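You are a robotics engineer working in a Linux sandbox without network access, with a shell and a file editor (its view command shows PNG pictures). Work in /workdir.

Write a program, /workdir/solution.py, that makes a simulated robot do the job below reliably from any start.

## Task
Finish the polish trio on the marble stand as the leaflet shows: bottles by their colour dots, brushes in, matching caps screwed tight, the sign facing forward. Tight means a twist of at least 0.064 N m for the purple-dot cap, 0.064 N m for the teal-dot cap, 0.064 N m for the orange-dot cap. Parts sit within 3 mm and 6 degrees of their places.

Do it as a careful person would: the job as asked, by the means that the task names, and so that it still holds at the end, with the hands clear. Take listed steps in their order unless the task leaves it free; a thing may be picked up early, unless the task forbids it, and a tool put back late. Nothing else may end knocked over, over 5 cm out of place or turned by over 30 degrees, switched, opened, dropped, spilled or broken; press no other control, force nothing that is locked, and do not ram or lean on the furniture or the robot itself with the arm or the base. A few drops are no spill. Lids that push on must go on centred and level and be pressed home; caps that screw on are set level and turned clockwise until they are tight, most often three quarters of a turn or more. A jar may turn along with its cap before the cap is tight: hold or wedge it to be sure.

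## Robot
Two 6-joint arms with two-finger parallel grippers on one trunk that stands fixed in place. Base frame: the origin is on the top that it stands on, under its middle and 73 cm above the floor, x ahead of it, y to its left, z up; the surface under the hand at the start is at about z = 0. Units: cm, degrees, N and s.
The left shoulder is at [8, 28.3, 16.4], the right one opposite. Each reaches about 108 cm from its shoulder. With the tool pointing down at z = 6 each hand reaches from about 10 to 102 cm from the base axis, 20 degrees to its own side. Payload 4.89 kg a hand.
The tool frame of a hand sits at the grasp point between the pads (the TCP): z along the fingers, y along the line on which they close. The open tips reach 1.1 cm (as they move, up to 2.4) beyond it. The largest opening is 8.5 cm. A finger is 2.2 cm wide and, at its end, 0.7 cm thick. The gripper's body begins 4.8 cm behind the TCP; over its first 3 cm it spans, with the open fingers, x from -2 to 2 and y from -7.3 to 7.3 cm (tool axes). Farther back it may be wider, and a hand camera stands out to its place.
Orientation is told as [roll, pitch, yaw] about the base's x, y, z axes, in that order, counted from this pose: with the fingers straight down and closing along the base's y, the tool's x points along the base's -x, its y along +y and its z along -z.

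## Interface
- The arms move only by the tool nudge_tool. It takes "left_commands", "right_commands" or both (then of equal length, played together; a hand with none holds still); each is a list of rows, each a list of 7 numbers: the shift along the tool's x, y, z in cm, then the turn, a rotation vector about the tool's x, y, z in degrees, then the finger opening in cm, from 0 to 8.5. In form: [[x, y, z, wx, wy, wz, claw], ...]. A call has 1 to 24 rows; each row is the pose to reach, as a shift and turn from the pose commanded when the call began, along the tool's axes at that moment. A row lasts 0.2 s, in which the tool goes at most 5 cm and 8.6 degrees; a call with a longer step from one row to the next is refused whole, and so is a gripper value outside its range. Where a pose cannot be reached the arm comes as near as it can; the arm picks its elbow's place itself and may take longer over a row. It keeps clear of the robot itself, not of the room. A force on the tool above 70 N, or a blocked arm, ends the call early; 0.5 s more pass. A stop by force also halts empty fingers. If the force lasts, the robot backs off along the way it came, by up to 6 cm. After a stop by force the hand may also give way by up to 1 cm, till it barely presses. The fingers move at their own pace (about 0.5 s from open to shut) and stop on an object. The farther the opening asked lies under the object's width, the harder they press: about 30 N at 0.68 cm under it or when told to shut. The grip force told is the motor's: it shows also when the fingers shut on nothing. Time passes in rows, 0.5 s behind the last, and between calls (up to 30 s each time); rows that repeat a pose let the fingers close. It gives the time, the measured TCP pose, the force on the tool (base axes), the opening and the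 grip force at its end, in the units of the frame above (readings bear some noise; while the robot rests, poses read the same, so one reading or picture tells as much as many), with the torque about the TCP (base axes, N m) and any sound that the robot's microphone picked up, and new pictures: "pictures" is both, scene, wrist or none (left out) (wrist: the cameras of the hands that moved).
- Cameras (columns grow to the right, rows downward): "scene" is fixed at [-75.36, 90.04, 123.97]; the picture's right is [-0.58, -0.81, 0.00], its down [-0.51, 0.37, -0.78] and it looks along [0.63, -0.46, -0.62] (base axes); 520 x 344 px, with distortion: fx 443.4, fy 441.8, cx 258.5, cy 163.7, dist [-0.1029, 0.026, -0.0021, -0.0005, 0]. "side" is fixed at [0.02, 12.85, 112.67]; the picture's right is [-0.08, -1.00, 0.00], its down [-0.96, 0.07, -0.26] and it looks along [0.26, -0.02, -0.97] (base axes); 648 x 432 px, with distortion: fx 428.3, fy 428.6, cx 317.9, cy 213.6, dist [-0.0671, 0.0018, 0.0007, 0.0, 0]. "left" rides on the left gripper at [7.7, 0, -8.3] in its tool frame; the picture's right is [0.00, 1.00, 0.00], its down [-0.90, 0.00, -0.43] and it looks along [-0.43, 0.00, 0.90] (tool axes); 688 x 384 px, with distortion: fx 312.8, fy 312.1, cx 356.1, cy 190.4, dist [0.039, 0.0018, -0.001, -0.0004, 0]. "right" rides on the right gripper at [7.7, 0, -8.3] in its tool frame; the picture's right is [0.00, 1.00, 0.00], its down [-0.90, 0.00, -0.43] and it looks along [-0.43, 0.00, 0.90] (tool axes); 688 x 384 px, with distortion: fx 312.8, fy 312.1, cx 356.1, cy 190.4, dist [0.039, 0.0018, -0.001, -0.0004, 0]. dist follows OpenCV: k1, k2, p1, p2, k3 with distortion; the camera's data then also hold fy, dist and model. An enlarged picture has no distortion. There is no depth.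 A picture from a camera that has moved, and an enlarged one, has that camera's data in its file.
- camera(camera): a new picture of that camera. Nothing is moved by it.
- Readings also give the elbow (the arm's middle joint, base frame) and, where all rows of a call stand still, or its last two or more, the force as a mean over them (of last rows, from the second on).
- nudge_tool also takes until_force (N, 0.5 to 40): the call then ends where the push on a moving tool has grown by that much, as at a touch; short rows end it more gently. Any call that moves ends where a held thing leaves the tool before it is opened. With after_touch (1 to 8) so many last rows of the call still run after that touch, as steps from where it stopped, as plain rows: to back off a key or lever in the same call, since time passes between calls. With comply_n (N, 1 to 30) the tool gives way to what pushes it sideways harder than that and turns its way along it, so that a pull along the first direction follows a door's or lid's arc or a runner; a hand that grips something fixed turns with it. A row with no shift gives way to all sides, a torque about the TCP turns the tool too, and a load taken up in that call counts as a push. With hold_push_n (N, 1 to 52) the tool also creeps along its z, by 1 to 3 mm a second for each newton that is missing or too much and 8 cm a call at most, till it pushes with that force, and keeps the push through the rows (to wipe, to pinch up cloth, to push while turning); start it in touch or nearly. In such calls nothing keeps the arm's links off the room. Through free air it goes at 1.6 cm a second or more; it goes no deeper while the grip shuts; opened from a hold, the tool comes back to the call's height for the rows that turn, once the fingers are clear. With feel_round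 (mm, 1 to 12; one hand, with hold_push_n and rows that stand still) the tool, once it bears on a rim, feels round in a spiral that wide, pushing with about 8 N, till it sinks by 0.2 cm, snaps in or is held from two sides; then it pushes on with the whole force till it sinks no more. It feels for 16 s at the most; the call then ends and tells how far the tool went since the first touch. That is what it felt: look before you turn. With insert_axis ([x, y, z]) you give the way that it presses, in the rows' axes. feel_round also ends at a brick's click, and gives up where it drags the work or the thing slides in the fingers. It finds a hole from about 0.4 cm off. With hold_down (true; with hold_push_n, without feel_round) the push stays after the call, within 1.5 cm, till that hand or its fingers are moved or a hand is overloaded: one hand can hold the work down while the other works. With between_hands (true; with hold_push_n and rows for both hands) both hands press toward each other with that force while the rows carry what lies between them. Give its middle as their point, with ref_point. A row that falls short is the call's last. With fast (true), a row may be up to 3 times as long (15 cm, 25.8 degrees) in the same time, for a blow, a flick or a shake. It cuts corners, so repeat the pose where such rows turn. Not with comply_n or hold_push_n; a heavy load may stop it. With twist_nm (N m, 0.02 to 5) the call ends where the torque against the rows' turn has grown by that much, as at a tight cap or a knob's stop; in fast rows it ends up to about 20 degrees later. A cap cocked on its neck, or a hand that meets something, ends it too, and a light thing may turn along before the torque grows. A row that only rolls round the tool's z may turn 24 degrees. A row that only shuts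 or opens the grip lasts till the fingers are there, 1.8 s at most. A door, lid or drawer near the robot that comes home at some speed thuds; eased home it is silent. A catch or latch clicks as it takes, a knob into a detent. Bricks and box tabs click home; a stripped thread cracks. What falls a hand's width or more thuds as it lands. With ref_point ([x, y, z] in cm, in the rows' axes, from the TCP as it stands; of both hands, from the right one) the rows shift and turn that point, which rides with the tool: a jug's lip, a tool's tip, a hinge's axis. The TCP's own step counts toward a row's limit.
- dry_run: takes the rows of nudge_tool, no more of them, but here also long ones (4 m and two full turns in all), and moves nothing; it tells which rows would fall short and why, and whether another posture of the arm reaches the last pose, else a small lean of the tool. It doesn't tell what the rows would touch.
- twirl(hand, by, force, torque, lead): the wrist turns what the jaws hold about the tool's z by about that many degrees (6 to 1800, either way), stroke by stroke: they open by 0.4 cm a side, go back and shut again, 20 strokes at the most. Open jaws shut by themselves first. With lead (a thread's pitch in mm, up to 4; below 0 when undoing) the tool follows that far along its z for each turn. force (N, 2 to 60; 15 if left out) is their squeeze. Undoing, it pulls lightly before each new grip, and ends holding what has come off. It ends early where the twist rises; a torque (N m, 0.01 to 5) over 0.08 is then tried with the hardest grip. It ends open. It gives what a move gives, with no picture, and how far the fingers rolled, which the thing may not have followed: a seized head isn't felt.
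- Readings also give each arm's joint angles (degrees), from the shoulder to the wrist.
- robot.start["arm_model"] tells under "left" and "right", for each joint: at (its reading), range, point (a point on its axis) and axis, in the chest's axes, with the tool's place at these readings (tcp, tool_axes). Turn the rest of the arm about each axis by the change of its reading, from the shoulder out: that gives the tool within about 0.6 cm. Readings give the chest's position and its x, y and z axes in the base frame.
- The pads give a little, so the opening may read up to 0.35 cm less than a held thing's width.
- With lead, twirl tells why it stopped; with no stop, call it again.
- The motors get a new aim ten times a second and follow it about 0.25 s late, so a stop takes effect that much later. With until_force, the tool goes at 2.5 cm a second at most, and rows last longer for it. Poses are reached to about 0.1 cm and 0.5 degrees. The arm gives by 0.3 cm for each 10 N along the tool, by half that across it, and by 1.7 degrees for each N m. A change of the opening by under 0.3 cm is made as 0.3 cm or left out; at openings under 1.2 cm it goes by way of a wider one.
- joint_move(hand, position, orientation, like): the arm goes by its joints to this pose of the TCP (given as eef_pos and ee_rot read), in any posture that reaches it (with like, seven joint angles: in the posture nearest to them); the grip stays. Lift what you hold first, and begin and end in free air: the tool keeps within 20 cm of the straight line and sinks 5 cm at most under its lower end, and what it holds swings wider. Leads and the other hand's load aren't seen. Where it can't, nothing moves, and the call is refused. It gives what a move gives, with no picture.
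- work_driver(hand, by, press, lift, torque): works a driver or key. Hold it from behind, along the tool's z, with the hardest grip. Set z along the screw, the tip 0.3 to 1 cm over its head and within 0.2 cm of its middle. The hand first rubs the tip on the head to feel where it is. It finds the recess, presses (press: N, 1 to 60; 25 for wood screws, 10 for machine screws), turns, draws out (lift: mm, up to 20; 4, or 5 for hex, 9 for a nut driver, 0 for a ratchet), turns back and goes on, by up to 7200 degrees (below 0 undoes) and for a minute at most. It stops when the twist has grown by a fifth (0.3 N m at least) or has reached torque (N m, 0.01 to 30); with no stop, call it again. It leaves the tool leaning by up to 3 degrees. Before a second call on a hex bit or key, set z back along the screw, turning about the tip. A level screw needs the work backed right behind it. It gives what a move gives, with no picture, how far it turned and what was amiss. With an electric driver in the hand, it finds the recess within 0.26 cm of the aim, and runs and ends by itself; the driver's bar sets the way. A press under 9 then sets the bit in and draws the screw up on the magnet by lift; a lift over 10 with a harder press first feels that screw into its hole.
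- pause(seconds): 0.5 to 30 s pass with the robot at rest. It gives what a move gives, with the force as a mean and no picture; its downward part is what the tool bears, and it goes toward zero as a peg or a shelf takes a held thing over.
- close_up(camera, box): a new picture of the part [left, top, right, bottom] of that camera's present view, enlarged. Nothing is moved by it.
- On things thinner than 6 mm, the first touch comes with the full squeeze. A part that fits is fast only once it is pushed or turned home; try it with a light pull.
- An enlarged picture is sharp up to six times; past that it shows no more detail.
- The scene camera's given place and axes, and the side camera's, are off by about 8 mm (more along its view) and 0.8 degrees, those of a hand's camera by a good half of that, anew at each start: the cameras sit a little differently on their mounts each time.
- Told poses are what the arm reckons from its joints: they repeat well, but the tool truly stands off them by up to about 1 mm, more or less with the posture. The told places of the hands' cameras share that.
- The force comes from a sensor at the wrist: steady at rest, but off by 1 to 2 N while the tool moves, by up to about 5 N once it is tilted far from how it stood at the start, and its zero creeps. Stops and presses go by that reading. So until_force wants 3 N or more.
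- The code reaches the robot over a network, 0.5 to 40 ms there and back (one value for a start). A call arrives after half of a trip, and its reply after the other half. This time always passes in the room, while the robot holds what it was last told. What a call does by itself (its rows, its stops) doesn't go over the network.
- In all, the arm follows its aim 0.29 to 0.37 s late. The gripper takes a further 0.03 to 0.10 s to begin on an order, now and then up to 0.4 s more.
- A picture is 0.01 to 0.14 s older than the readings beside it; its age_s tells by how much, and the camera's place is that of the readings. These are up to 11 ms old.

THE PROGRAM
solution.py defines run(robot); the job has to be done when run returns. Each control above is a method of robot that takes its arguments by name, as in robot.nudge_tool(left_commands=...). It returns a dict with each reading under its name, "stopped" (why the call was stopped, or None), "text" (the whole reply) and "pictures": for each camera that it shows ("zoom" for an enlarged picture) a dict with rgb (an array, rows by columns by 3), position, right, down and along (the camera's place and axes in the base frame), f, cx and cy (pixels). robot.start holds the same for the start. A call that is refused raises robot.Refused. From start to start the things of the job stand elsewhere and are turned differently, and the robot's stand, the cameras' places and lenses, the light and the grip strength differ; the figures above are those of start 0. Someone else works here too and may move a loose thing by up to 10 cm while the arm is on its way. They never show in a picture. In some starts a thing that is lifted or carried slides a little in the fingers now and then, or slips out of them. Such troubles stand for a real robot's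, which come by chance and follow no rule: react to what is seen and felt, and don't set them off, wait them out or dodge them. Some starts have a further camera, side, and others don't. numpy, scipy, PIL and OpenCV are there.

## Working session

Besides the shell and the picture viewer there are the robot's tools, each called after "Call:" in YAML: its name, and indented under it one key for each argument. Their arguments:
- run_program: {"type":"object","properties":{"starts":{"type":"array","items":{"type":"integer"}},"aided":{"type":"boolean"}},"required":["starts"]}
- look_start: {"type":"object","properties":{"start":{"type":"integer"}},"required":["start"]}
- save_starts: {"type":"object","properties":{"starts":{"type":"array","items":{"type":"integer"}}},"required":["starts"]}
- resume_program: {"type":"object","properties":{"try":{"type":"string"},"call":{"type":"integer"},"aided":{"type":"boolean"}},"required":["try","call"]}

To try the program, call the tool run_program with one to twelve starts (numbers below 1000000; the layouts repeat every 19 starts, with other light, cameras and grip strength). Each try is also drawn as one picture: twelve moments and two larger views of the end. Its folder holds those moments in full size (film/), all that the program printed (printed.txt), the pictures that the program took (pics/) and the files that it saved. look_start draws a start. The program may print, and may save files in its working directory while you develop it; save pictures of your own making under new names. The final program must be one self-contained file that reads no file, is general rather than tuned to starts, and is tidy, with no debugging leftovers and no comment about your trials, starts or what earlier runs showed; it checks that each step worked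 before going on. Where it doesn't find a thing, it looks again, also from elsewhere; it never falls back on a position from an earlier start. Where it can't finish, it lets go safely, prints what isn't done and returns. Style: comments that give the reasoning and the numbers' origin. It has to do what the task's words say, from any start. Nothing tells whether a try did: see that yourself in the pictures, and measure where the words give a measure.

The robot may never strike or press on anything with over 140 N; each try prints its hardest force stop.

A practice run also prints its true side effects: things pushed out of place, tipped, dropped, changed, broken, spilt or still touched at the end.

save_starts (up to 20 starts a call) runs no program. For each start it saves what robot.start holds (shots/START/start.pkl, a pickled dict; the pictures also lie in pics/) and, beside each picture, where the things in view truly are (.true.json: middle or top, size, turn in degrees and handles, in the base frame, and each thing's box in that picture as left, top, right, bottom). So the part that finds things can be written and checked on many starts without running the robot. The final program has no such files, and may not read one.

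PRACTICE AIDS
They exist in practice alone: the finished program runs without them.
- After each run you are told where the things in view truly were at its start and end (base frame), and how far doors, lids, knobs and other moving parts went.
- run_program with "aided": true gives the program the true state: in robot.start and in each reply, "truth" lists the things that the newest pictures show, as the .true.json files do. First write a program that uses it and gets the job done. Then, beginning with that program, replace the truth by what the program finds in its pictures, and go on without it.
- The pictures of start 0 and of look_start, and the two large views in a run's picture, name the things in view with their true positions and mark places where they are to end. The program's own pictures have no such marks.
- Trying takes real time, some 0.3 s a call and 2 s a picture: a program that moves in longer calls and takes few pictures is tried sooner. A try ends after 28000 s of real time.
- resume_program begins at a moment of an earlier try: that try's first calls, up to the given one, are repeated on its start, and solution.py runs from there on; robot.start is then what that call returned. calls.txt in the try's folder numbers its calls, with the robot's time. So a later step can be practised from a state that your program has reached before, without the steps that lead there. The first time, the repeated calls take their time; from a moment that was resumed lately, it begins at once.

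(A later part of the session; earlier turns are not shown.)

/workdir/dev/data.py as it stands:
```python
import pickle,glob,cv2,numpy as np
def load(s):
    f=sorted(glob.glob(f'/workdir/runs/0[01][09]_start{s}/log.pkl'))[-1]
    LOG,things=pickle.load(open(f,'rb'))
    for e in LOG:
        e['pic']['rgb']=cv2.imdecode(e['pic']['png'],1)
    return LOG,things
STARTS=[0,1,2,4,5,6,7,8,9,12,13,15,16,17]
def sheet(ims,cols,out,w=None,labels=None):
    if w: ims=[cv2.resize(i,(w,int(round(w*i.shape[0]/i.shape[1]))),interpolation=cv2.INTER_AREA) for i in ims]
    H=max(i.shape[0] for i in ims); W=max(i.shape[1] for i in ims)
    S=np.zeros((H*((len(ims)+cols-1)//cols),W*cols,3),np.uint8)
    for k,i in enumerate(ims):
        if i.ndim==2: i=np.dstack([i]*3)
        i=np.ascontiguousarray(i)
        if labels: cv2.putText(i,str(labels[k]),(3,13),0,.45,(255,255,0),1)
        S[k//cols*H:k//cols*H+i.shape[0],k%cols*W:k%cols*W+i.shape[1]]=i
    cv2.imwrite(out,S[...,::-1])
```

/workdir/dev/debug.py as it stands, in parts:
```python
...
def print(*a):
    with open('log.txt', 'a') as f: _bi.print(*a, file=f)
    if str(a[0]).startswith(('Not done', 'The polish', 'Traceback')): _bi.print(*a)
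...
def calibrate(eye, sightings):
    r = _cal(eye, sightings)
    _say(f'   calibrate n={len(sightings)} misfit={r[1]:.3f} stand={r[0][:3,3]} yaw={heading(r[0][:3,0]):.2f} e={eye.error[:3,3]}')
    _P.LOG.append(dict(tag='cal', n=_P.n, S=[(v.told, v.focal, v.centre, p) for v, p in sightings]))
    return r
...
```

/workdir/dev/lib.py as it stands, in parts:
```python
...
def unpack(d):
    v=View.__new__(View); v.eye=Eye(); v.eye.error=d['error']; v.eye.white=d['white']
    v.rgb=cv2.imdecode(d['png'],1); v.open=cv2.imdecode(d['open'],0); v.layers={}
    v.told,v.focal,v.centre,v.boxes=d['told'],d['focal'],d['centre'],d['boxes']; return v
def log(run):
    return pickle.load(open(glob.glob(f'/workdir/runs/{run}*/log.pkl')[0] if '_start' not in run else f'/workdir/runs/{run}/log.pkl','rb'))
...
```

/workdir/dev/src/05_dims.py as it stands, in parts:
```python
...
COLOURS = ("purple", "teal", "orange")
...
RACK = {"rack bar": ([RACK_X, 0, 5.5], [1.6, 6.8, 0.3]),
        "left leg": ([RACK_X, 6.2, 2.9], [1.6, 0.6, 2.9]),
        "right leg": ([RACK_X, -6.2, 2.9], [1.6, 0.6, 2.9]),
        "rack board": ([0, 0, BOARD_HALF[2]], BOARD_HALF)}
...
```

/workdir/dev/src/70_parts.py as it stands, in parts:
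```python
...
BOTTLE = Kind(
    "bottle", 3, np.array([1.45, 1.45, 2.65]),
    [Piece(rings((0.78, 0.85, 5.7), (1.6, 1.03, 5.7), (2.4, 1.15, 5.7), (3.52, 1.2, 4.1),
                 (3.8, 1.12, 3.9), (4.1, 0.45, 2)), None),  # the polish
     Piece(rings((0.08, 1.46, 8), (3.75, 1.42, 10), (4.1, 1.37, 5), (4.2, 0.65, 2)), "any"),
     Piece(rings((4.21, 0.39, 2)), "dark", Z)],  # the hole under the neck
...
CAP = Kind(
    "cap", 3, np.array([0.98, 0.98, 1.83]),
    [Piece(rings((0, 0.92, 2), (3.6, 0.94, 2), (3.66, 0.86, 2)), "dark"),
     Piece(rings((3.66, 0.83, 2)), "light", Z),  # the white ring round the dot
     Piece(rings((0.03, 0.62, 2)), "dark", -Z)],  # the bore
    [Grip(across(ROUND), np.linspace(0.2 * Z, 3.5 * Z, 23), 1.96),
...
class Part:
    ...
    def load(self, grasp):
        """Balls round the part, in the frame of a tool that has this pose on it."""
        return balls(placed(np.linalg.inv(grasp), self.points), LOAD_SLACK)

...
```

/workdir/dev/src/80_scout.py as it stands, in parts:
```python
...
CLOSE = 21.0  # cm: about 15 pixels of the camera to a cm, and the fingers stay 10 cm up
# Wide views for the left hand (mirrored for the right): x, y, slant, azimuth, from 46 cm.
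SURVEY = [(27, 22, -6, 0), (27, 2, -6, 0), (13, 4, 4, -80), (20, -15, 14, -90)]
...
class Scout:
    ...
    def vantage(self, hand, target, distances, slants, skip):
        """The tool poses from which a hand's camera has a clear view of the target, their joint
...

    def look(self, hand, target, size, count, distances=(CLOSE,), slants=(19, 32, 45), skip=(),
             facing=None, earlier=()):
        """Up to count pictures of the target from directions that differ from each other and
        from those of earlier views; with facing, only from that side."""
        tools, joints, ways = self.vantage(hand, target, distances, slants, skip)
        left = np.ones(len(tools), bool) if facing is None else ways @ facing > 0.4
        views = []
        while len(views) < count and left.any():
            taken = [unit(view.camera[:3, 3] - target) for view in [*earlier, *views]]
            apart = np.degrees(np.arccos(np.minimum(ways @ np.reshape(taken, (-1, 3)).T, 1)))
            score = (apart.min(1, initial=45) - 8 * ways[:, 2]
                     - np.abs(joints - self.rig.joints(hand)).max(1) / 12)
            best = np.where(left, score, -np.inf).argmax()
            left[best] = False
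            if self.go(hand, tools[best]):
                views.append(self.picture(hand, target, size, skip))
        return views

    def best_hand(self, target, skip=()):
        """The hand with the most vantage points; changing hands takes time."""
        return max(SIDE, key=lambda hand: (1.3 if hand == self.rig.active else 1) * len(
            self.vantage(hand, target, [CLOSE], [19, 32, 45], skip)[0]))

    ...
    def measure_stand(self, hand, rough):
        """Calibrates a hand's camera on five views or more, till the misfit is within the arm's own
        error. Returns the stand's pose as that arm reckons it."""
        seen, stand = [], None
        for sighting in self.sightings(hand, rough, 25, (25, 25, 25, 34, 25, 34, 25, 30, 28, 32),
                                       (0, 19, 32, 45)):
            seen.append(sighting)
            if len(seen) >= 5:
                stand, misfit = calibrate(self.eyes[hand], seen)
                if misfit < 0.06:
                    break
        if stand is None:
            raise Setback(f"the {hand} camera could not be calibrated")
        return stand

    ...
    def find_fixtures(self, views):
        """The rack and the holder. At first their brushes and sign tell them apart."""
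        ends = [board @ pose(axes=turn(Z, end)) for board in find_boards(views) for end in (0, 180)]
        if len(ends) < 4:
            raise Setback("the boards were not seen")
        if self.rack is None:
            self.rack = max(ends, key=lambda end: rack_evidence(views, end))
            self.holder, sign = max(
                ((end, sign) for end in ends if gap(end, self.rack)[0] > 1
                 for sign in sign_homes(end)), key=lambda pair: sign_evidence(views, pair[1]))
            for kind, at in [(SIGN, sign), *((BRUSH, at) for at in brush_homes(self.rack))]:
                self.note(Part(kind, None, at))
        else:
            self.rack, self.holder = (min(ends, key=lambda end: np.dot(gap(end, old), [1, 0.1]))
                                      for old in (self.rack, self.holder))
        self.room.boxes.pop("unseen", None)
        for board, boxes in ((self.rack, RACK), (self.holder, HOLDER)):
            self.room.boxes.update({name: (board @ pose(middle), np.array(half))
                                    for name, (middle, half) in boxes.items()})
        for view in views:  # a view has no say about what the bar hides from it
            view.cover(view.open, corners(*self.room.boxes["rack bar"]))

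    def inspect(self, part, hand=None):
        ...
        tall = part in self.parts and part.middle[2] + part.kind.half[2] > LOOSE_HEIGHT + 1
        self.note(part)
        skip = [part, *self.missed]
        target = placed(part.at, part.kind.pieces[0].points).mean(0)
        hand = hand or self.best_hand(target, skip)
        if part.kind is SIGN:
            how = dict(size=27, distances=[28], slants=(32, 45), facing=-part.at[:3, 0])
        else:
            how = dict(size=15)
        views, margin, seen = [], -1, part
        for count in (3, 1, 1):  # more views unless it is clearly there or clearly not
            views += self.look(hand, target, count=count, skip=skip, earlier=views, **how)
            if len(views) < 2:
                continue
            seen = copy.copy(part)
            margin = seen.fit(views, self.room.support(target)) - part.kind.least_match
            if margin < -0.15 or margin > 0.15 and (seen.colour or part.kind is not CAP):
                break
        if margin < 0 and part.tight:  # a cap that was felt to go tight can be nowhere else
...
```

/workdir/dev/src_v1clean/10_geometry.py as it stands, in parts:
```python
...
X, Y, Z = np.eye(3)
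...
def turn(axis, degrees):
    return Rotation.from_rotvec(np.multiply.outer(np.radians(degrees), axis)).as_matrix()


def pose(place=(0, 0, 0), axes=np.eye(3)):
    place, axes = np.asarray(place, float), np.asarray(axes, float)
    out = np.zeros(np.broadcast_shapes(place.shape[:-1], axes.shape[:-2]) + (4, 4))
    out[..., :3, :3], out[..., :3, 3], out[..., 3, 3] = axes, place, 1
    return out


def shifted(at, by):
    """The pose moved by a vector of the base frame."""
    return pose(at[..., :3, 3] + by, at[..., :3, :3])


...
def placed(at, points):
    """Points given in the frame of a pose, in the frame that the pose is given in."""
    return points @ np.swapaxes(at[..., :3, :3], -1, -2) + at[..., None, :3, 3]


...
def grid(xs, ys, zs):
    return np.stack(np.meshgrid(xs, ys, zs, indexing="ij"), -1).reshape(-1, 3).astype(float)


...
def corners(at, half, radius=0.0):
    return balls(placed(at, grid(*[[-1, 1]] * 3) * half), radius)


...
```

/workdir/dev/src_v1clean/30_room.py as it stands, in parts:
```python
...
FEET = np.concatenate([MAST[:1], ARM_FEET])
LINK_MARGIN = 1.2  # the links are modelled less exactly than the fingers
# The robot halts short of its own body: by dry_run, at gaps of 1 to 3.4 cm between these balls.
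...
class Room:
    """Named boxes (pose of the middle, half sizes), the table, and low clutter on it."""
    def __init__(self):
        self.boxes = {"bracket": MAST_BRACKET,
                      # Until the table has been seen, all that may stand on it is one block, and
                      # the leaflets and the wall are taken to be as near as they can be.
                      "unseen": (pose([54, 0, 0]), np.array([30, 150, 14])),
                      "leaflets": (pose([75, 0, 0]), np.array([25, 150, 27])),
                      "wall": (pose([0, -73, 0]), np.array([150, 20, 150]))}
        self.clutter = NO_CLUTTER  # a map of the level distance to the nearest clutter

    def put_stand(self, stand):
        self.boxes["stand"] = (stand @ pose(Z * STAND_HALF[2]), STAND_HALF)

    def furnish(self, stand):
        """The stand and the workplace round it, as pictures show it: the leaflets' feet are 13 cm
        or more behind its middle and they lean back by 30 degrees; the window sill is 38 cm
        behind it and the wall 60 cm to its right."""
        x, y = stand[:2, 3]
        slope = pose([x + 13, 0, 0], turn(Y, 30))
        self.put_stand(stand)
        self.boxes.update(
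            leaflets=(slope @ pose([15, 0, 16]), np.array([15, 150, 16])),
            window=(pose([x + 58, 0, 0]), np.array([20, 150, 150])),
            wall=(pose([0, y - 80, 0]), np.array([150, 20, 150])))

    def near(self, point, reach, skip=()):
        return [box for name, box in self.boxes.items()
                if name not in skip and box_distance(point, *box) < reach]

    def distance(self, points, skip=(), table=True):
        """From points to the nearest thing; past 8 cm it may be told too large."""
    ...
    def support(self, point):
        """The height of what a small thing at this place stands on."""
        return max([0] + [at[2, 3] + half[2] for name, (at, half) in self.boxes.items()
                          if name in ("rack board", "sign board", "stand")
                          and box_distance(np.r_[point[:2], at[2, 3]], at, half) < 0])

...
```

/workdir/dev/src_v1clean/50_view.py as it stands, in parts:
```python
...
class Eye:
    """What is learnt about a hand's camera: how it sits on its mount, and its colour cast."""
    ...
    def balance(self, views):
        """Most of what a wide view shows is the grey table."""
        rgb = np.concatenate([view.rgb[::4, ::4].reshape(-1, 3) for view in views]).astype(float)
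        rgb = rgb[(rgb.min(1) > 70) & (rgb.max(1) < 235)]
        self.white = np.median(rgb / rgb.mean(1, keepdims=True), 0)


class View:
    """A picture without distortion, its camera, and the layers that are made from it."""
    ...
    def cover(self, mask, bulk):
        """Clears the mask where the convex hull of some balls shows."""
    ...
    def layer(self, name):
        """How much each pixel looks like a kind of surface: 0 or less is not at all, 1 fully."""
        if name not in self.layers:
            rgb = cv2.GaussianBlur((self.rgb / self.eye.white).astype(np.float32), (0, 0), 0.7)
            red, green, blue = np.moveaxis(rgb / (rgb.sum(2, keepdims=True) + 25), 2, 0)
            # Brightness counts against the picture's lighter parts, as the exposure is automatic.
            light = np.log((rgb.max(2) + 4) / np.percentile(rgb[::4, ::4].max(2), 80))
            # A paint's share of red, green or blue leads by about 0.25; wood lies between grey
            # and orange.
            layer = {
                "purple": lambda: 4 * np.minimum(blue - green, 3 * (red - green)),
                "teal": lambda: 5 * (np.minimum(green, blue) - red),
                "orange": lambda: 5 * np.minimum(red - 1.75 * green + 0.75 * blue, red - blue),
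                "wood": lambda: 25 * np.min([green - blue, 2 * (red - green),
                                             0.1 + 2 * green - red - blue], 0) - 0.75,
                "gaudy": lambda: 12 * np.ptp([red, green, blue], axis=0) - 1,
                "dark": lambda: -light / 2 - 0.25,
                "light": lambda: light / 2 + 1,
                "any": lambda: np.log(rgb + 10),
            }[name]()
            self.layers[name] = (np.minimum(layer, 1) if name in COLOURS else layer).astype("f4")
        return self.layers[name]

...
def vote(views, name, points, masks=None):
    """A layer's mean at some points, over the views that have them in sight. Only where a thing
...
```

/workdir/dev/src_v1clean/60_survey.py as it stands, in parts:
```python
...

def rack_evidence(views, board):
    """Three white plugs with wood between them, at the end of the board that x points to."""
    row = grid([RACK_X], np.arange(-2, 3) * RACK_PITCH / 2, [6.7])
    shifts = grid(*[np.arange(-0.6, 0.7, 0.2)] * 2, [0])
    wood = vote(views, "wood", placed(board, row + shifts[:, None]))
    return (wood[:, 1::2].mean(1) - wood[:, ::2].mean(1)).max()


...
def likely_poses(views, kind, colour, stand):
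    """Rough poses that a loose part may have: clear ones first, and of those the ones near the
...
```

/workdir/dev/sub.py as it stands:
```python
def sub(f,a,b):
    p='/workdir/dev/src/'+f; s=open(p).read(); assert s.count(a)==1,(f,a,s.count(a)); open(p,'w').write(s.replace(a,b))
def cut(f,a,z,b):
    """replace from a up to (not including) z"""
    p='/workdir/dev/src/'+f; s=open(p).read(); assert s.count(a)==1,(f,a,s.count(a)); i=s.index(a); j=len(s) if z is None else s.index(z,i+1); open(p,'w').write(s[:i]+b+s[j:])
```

```bash
cd /workdir; cat > dev/t2.py <<'E'
exec(open('/workdir/dev/lib.py').read())
import json,re
def truth(l):
    for f in glob.glob(f'shots/{l}/pics/*.true.json'):
        for t in json.load(open(f))['things']:
            if t['name']=='leaflet' and t['centre'][1]<40: return t
def find_leaflet(views, stand):
    D,A=np.arange(11, 25, 0.5), np.arange(-10.5, 11, 1.5)
    sheets = stand @ pose(np.outer(D,X)[:, None], turn(Z, A) @ turn(Y, 30))
    face = grid([0], np.arange(-25, 25, 0.6), np.arange(1, 25, 0.6))
    S=np.array([np.mean(vote(views, "dark", placed(sheet, face)) ** 3) for sheet in sheets.reshape(-1,4,4)]).reshape(len(D),len(A))
    i,j=np.unravel_index(S.argmax(),S.shape)
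    return D[i],A[j],S[np.abs(D-D[i])>1.6].max()/S.max()
for f in sys.argv[1:]:
    run=f.split('/')[1]; l=int(run.split('start')[1])%19; L=log(run)
    Sv=[e for e in L if e['tag']=='survey']; R=[e for e in L if e['tag']=='room']
    if not R or 'views' not in Sv[0]: continue
    st=R[0]['boxes']['stand'][0]@pose(-Z*1.4); t=truth(l)
    if not t: print(run,'no truth'); continue
    # eyes as calibrated
    E={}
    for e in L:
        if e['tag']=='fit':
            for d in e['views']: E.setdefault(tuple(d['error'][:3,3].round(4)),d)
    V=[unpack(d) for d in Sv[0]['views']]
    cal=[e for e in L if e['tag']=='cal']
    eyes=[]
    for k,e in enumerate(cal):
        if k+1==len(cal) or len(cal[k+1]['S'])<=len(e['S']):
            eye=Eye(); S=[]
            for told,focal,centre,p in e['S']:
                v=View.__new__(View); v.eye=eye; v.told,v.focal,v.centre=told,focal,centre; S.append((v,p))
            calibrate(eye,S); eyes.append(eye)
    n=len(V)//2
    for k,v in enumerate(V): v.eye=eyes[0 if k>=n else 1]
    for e in eyes: e.balance([v for v in V if v.eye is e])
    t0=time.time(); d,a,r=find_leaflet(V,st)
    ya=t['yaw']+90; foot=np.array(t['centre'][:2])-9.65*turn(Z,ya)[:2,0]; dt=foot[0]-(st[1,3]-foot[1])*np.tan(np.radians(ya))-st[0,3]
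    print(run,len(V),'d %.1f true %.1f  yaw %.1f true %.0f  second %.2f  %.1fs'%(d,dt,a,ya,r,time.time()-t0),flush=True)
E
export OMP_NUM_THREADS=1 OPENBLAS_NUM_THREADS=1; python3 dev/t2.py runs/017*/log.pkl > /tmp/o1 2>&1 & python3 dev/t2.py runs/02[34]*/log.pkl runs/01[56]*/log.pkl; wait; cat /tmp/o1
```

```text
023_start25 8 d 19.0 true 19.5  yaw -1.5 true 1  second 0.92  0.8s
023_start28 8 d 19.5 true 19.2  yaw 1.5 true -1  second 0.92  0.8s
023_start29 8 d 19.0 true 19.5  yaw 7.5 true 8  second 0.92  0.7s
023_start30 8 d 14.5 true 14.7  yaw -1.5 true -1  second 0.96  0.7s
023_start33 8 d 18.0 true 18.2  yaw -1.5 true -3  second 0.92  0.7s
023_start36 8 d 19.0 true 19.3  yaw 1.5 true 3  second 0.91  0.7s
024_start20 8 d 16.5 true 16.2  yaw 6.0 true 4  second 0.94  0.7s
024_start21 8 d 19.0 true 18.7  yaw 3.0 true 2  second 0.94  0.8s
024_start33 8 d 18.0 true 18.1  yaw -6.0 true -3  second 0.92  0.8s
Traceback (most recent call last):
  File "/workdir/dev/t2.py", line 36, in <module>
    for e in eyes: e.balance([v for v in V if v.eye is e])
                   ~~~~~~~~~^^^^^^^^^^^^^^^^^^^^^^^^^^^^^^
  File "/workdir/dev/src/50_view.py", line 17, in balance
    rgb = np.concatenate([view.rgb[::4, ::4].reshape(-1, 3) for view in views]).astype(float)
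          ~~~~~~~~~~~~~~^^^^^^^^^^^^^^^^^^^^^^^^^^^^^^^^^^^^^^^^^^^^^^^^^^^^^^^
ValueError: need at least one array to concatenateTraceback (most recent call last):
  File "/workdir/dev/t2.py", line 35, in <module>
    for k,v in enumerate(V): v.eye=eyes[0 if k>=n else 1]
                                   ~~~~^^^^^^^^^^^^^^^^^^
IndexError: list index out of range
```

```bash
cd /workdir; python3 - <<'E'
exec(open('/workdir/dev/sub.py').read())
sub('50_view.py','''                "light": lambda: light / 2 + 1,
''','''                "light": lambda: light / 2 + 1,
                "lines": lambda: 6 * (cv2.GaussianBlur(light, (0, 0), 2) - light),
''')
s=open('dev/t2.py').read()
s=s.replace('vote(views, "dark"','vote(views, "lines"').replace("    n=len(V)//2\n","    if len(eyes)!=2: print(run,'eyes',len(eyes)); continue\n    n=len(V)//2\n")
open('dev/t2.py','w').write(s)
E
export OMP_NUM_THREADS=1 OPENBLAS_NUM_THREADS=1; python3 dev/t2.py runs/017*/log.pkl > /tmp/o1 2>&1 & python3 dev/t2.py runs/02[34]*/log.pkl runs/01[56]*/log.pkl; wait; cat /tmp/o1
```

```text
023_start25 8 d 19.5 true 19.5  yaw 0.0 true 1  second 0.67  0.8s
023_start28 8 d 19.0 true 19.2  yaw -1.5 true -1  second 0.64  0.8s
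023_start29 8 d 19.0 true 19.5  yaw 7.5 true 8  second 0.66  0.9s
023_start30 8 d 14.5 true 14.7  yaw -1.5 true -1  second 0.75  0.9s
023_start33 8 d 18.0 true 18.2  yaw -4.5 true -3  second 0.76  0.8s
023_start36 8 d 19.0 true 19.3  yaw 3.0 true 3  second 0.53  0.8s
024_start20 8 d 16.0 true 16.2  yaw 3.0 true 4  second 0.67  0.8s
024_start21 8 d 18.0 true 18.7  yaw 1.5 true 2  second 0.66  0.8s
024_start33 8 d 17.5 true 18.1  yaw -1.5 true -3  second 0.67  0.8s
015_start2 eyes 0
015_start5 eyes 0
016_start0 eyes 0
016_start1 eyes 0
016_start13 eyes 0
016_start9 eyes 0
017_start22 eyes 3
017_start23 8 d 18.5 true 18.3  yaw 4.5 true 6  second 0.74  0.8s
017_start25 eyes 5
017_start26 8 d 22.0 true 21.7  yaw 1.5 true 1  second 0.67  0.8s
017_start27 8 d 20.5 true 20.3  yaw -4.5 true -3  second 0.64  0.8s
017_start28 8 d 19.0 true 19.2  yaw -1.5 true -1  second 0.51  0.9s
017_start31 8 d 17.5 true 18.2  yaw -3.0 true -3  second 0.74  0.8s
017_start32 eyes 4
017_start34 no truth
017_start35 8 d 18.5 true 18.5  yaw -3.0 true -3  second 0.71  0.8s
017_start36 eyes 5
017_start37 8 d 18.5 true 18.7  yaw 6.0 true 8  second 0.68  0.8s
```

```bash
cd /workdir; python3 - <<'E'
exec(open('/workdir/dev/sub.py').read())
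sub('30_room.py','''                      "leaflets": (pose([75, 0, 0]), np.array([25, 150, 27])),''','''                      "leaflet": (pose([75, 0, 0]), np.array([25, 150, 27])),''')
cut('30_room.py','''    def furnish(self, stand):''','''    def near(''','''    def put_leaflet(self, name, face):
        """A leaflet is 42 cm wide and stands up to 12 cm to either side of its usual place."""
        self.boxes[name] = (face @ pose([15, 0, 16]), np.array([15, 40, 16]))

    def furnish(self, stand):
        """The stand and the workplace round it, as pictures show it: the leaflets' feet are 13 cm
        or more behind its middle, that of the other job 40 cm or more to its left; the window sill
        is 38 cm behind it and the wall 60 cm to its right."""
        x, y = stand[:2, 3]
        self.put_stand(stand)
        self.put_leaflet("leaflet", pose([x + 13, y, 0], LEAFLET_SLOPE))
        self.put_leaflet("other leaflet", pose([x + 13, y + 75, 0], LEAFLET_SLOPE))
        self.boxes.update(window=(pose([x + 58, 0, 0]), np.array([20, 150, 150])),
                          wall=(pose([0, y - 80, 0]), np.array([150, 20, 150])))

''')
sub('30_room.py','''LINK_MARGIN = 1.2 ''','''LEAFLET_SLOPE = turn(Y, 30)  # the leaflets lean back
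LINK_MARGIN = 1.2 ''')
sub('60_survey.py','''def rack_evidence(views, board):''','''def find_leaflet(views, stand):
    """The pose of the leaflet's face, good to 1 cm. Only there do its printed lines fall together
    in all the views."""
    faces = stand @ pose(np.outer(np.arange(11, 25, 0.5), X)[:, None],
                         turn(Z, np.arange(-10.5, 11, 1.5)) @ LEAFLET_SLOPE)
    points = grid([0], np.arange(-25, 25, 0.6), np.arange(1, 25, 0.6))
    return max(faces.reshape(-1, 4, 4),
               key=lambda face: np.mean(vote(views, "lines", placed(face, points)) ** 3))


def rack_evidence(views, board):''')
sub('80_scout.py','''        """The rack and the holder. At first their brushes and sign tell them apart."""''','''        """The leaflet, the rack and the holder. At first the brushes and the sign tell the boards
        apart."""''')
sub('80_scout.py','''        for view in views:  # a view has no say''','''        self.room.put_leaflet("leaflet", shifted(find_leaflet(views, self.stands["left"]), -X))
        for view in views:  # a view has no say''')
sub('80_scout.py','''        else:
            how = dict(size=15)
''','''        elif len(self.vantage(hand, target, [CLOSE], SLANTS, skip)[0]) < 12:  # a cramped spot
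            how = dict(size=15, distances=(CLOSE, 27, 33), slants=(6, *SLANTS, 58))
        else:
            how = dict(size=15)
''')
sub('80_scout.py','''distances=(CLOSE,), slants=(19, 32, 45), skip=(),
             facing=None, earlier=()):''','''distances=(CLOSE,), slants=SLANTS, skip=(),
             facing=None, earlier=()):''')
sub('80_scout.py','''[CLOSE], [19, 32, 45], skip)''','''[CLOSE], SLANTS, skip)''')
sub('80_scout.py','''(0, 19, 32, 45)):''','''(0, *SLANTS)):''')
sub('80_scout.py','''# Wide views for the left hand''','''SLANTS = (19, 32, 45)  # degrees from straight above
# Wide views for the left hand''')
E
grep -n '"leaflets"' dev/src/*.py
cat > dev/t2.py <<'E'
exec(open('/workdir/dev/lib.py').read())
import json,re
def things(l):
    T={}
    for f in glob.glob(f'shots/{l}/pics/*.true.json'):
        for t in json.load(open(f))['things']: T[(t['name'],tuple(t['centre']))]=t
    return list(T.values())
for f in sys.argv[1:]:
    run=f.split('/')[1]; l=int(run.split('start')[1])%19; L=log(run)
    Sv=[e for e in L if e['tag']=='survey']; R=[e for e in L if e['tag']=='room']
    if not R or 'views' not in Sv[0]: continue
    st=R[0]['boxes']['stand'][0]@pose(-Z*1.4)
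    V=[unpack(d) for d in Sv[0]['views']]
    cal=[e for e in L if e['tag']=='cal' and e['n']<R[0]['n']]
    eyes=[]
    for k,e in enumerate(cal):
        if k+1==len(cal) or len(cal[k+1]['S'])<=len(e['S']):
            eye=Eye(); S=[]
            for told,focal,centre,p in e['S']:
                v=View.__new__(View); v.eye=eye; v.told,v.focal,v.centre=told,focal,centre; S.append((v,p))
            calibrate(eye,S); eyes.append(eye)
    if len(eyes)!=2: print(run,'eyes',len(eyes)); continue
    n=len(V)//2
    for k,v in enumerate(V): v.eye=eyes[0 if k>=n else 1]
    for e in eyes: e.balance([v for v in V if v.eye is e])
    B=R[0]['boxes']; out=[]
    for new in (0,1):
        room=Room(); room.boxes={k:b for k,b in B.items() if 'cap' not in k and 'bottle' not in k}
        if new:
            del room.boxes['leaflets'],room.boxes['rack']; room.furnish(st); b=B['rack board'][0]@pose(-Z*.3)
            room.boxes.update({n:(b@pose(m),np.array(h)) for n,(m,h) in RACK.items()})
            room.put_leaflet('leaflet',shifted(find_leaflet(V,st),-X))
            for v in V: v.cover(v.open,corners(*room.boxes['rack bar']))
        s=''
        for kind,colour in [(BOTTLE,c) for c in COLOURS]+[(CAP,None)]:
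            real=[b[0][:3,3] for k,b in B.items() if kind.name in k and (colour is None or colour in k)]
            lk=[at for at in likely_poses(V,kind,colour,st) if room.distance(placed(at,Z[None]*kind.half),(),False)>-.3]
            s+=''.join('X' if any(np.linalg.norm(at[:2,3]-r[:2])<2.2 for r in real) else '.' for at in lk[:9])+' '
            if kind is CAP and new: s+=str([tuple(at[:2,3].round().astype(int).tolist()) for at in lk[:6] if not any(np.linalg.norm(at[:2,3]-r[:2])<2.2 for r in real)])
        out.append(s)
    print(run,'| %-32s| %s'%tuple(out),flush=True)
E
export OMP_NUM_THREADS=1 OPENBLAS_NUM_THREADS=1; python3 dev/t2.py runs/017*/log.pkl > /tmp/o1 2>&1 & python3 dev/t2.py runs/02[34]*/log.pkl; wait; cat /tmp/o1
```

```text
023_start25 | X. X.. X.. XX..X....            | X. X.. X.. XX..X.... [(32, 18), (28, 27), (12, 20)]
023_start28 | X. .X. X.. XX.X.....            | X. .X. X.. XX.X..... [(13, 0), (18, 29), (29, 16)]
023_start29 | X. X.. X... X...X...X           | X. X.. X... X...X...X [(35, 12), (34, 20), (22, 30), (16, 10)]
023_start30 | .X .X X.. X.X.X....             | .X .X X.. X.X.X.... [(24, 23), (19, 3), (27, 32)]
023_start33 | X. X. X... .X.XX....            | X. X. X... .X.XX.... [(35, 14), (34, 21), (22, 34)]
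023_start36 | X. X.. X.. XX...X...            | X. X.. X.. XX...X... [(28, 4), (27, 14), (17, 25)]
024_start20 | X. X. X.. X..XX....             | X. X. X.. X..XX.... [(28, 12), (22, 10), (32, 30)]
024_start21 | X. X.. X... XX.X.....           | X. X.. X... XX.X..... [(33, 22), (31, 13), (18, 14)]
024_start33 | X. X. X... .X.XX....            | X. X. X... .X.XX.... [(35, 14), (34, 21), (22, 34)]
017_start22 | X.. X.. X..... XX.X.....        | X.. X.. X..... XX.X..... [(37, 14), (35, 19), (22, 30)]
017_start23 | X.. X.. X.... X.X.X....         | X.. X.. X.... X.X.X.... [(36, 10), (38, 19), (10, 0)]
017_start25 | X. X.. X.. X.X.X....            | X. X.. X.. X.X.X.... [(32, 18), (28, 27), (18, 38)]
017_start26 | X. X. X.. ..XX.X...             | X. X. X.. ..XX.X... [(30, 8), (33, 18), (21, 12)]
017_start27 | X. .X X. X.X.....X              | X. .X X. X.X.....X [(22, 17), (18, 34), (10, 26), (27, 34)]
017_start28 | X. .X X. XX.X.....              | X. .X X. XX.X..... [(13, 0), (29, 16), (18, 30)]
017_start31 | X.. X. X... X.XX.....           | X.. X. X... X.XX..... [(26, 10), (33, 6), (32, 30)]
017_start32 | X. .X X. X.XX.....              | X. .X X. X.XX..... [(27, 9), (32, 30), (22, 30)]
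017_start34 | X. X. .X.. XX...X...            | X. X. .X.. XX...X... [(34, 32), (31, 26), (5, 10)]
017_start35 | X.. X. X.. XX.....X.            | X.. X. X.. XX.....X. [(38, 1), (38, 13), (7, -7), (22, 25)]
017_start36 | X. X.. X. X.X..X...             | X. X.. X. X.X..X... [(28, 4), (27, 14), (17, 25)]
017_start37 | X. X. X.. .XXX.....             | X. X. X.. .XXX..... [(30, 19), (30, 27), (13, 2)]
```

```bash
cd /workdir; ls dev dev/src; wc -l dev/src/*.py solution.py; cat dev/build.sh; diff <(cat dev/src_v1clean/*.py) <(cat dev/src/*.py) | wc -l
```

```text
dev:
a.png
b.png
base.py
bfit.pkl
build.sh
cal0.py
collect.py
data.py
debug.py
exp_head.py
fault.py
kin0.py
lib.py
m0.png
m1.png
m2.png
mc.py
mm.py
mock.py
mont.py
plan_test.py
post.py
shape.py
shape2.py
show.sh
src
src_v1
src_v1clean
sub.py
sum.py
summ.py
t.py
t2.py
v1_clean.py

dev/src:
00_head.py
05_dims.py
10_geometry.py
20_arm.py
30_room.py
40_rig.py
50_view.py
55_stand.py
60_survey.py
65_fit.py
70_parts.py
75_plan.py
80_scout.py
85_handler.py
90_job.py
    21 dev/src/00_head.py
    21 dev/src/05_dims.py
   106 dev/src/10_geometry.py
   110 dev/src/20_arm.py
    96 dev/src/30_room.py
   195 dev/src/40_rig.py
   118 dev/src/50_view.py
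    66 dev/src/55_stand.py
    92 dev/src/60_survey.py
   110 dev/src/65_fit.py
   172 dev/src/70_parts.py
   230 dev/src/75_plan.py
   305 dev/src/80_scout.py
   197 dev/src/85_handler.py
   219 dev/src/90_job.py
  1951 solution.py
  4009 total
#!/bin/bash
# build.sh [debug|study]
cd /workdir/dev
cat src/*.py > ../solution.py
[ "$1" = study ] && echo "STUDY = 1" >> ../solution.py
[ -n "$1" ] && cat debug.py >> ../solution.py
python3 -c "exec(open('/workdir/solution.py').read())" && wc -l ../solution.py
229
```

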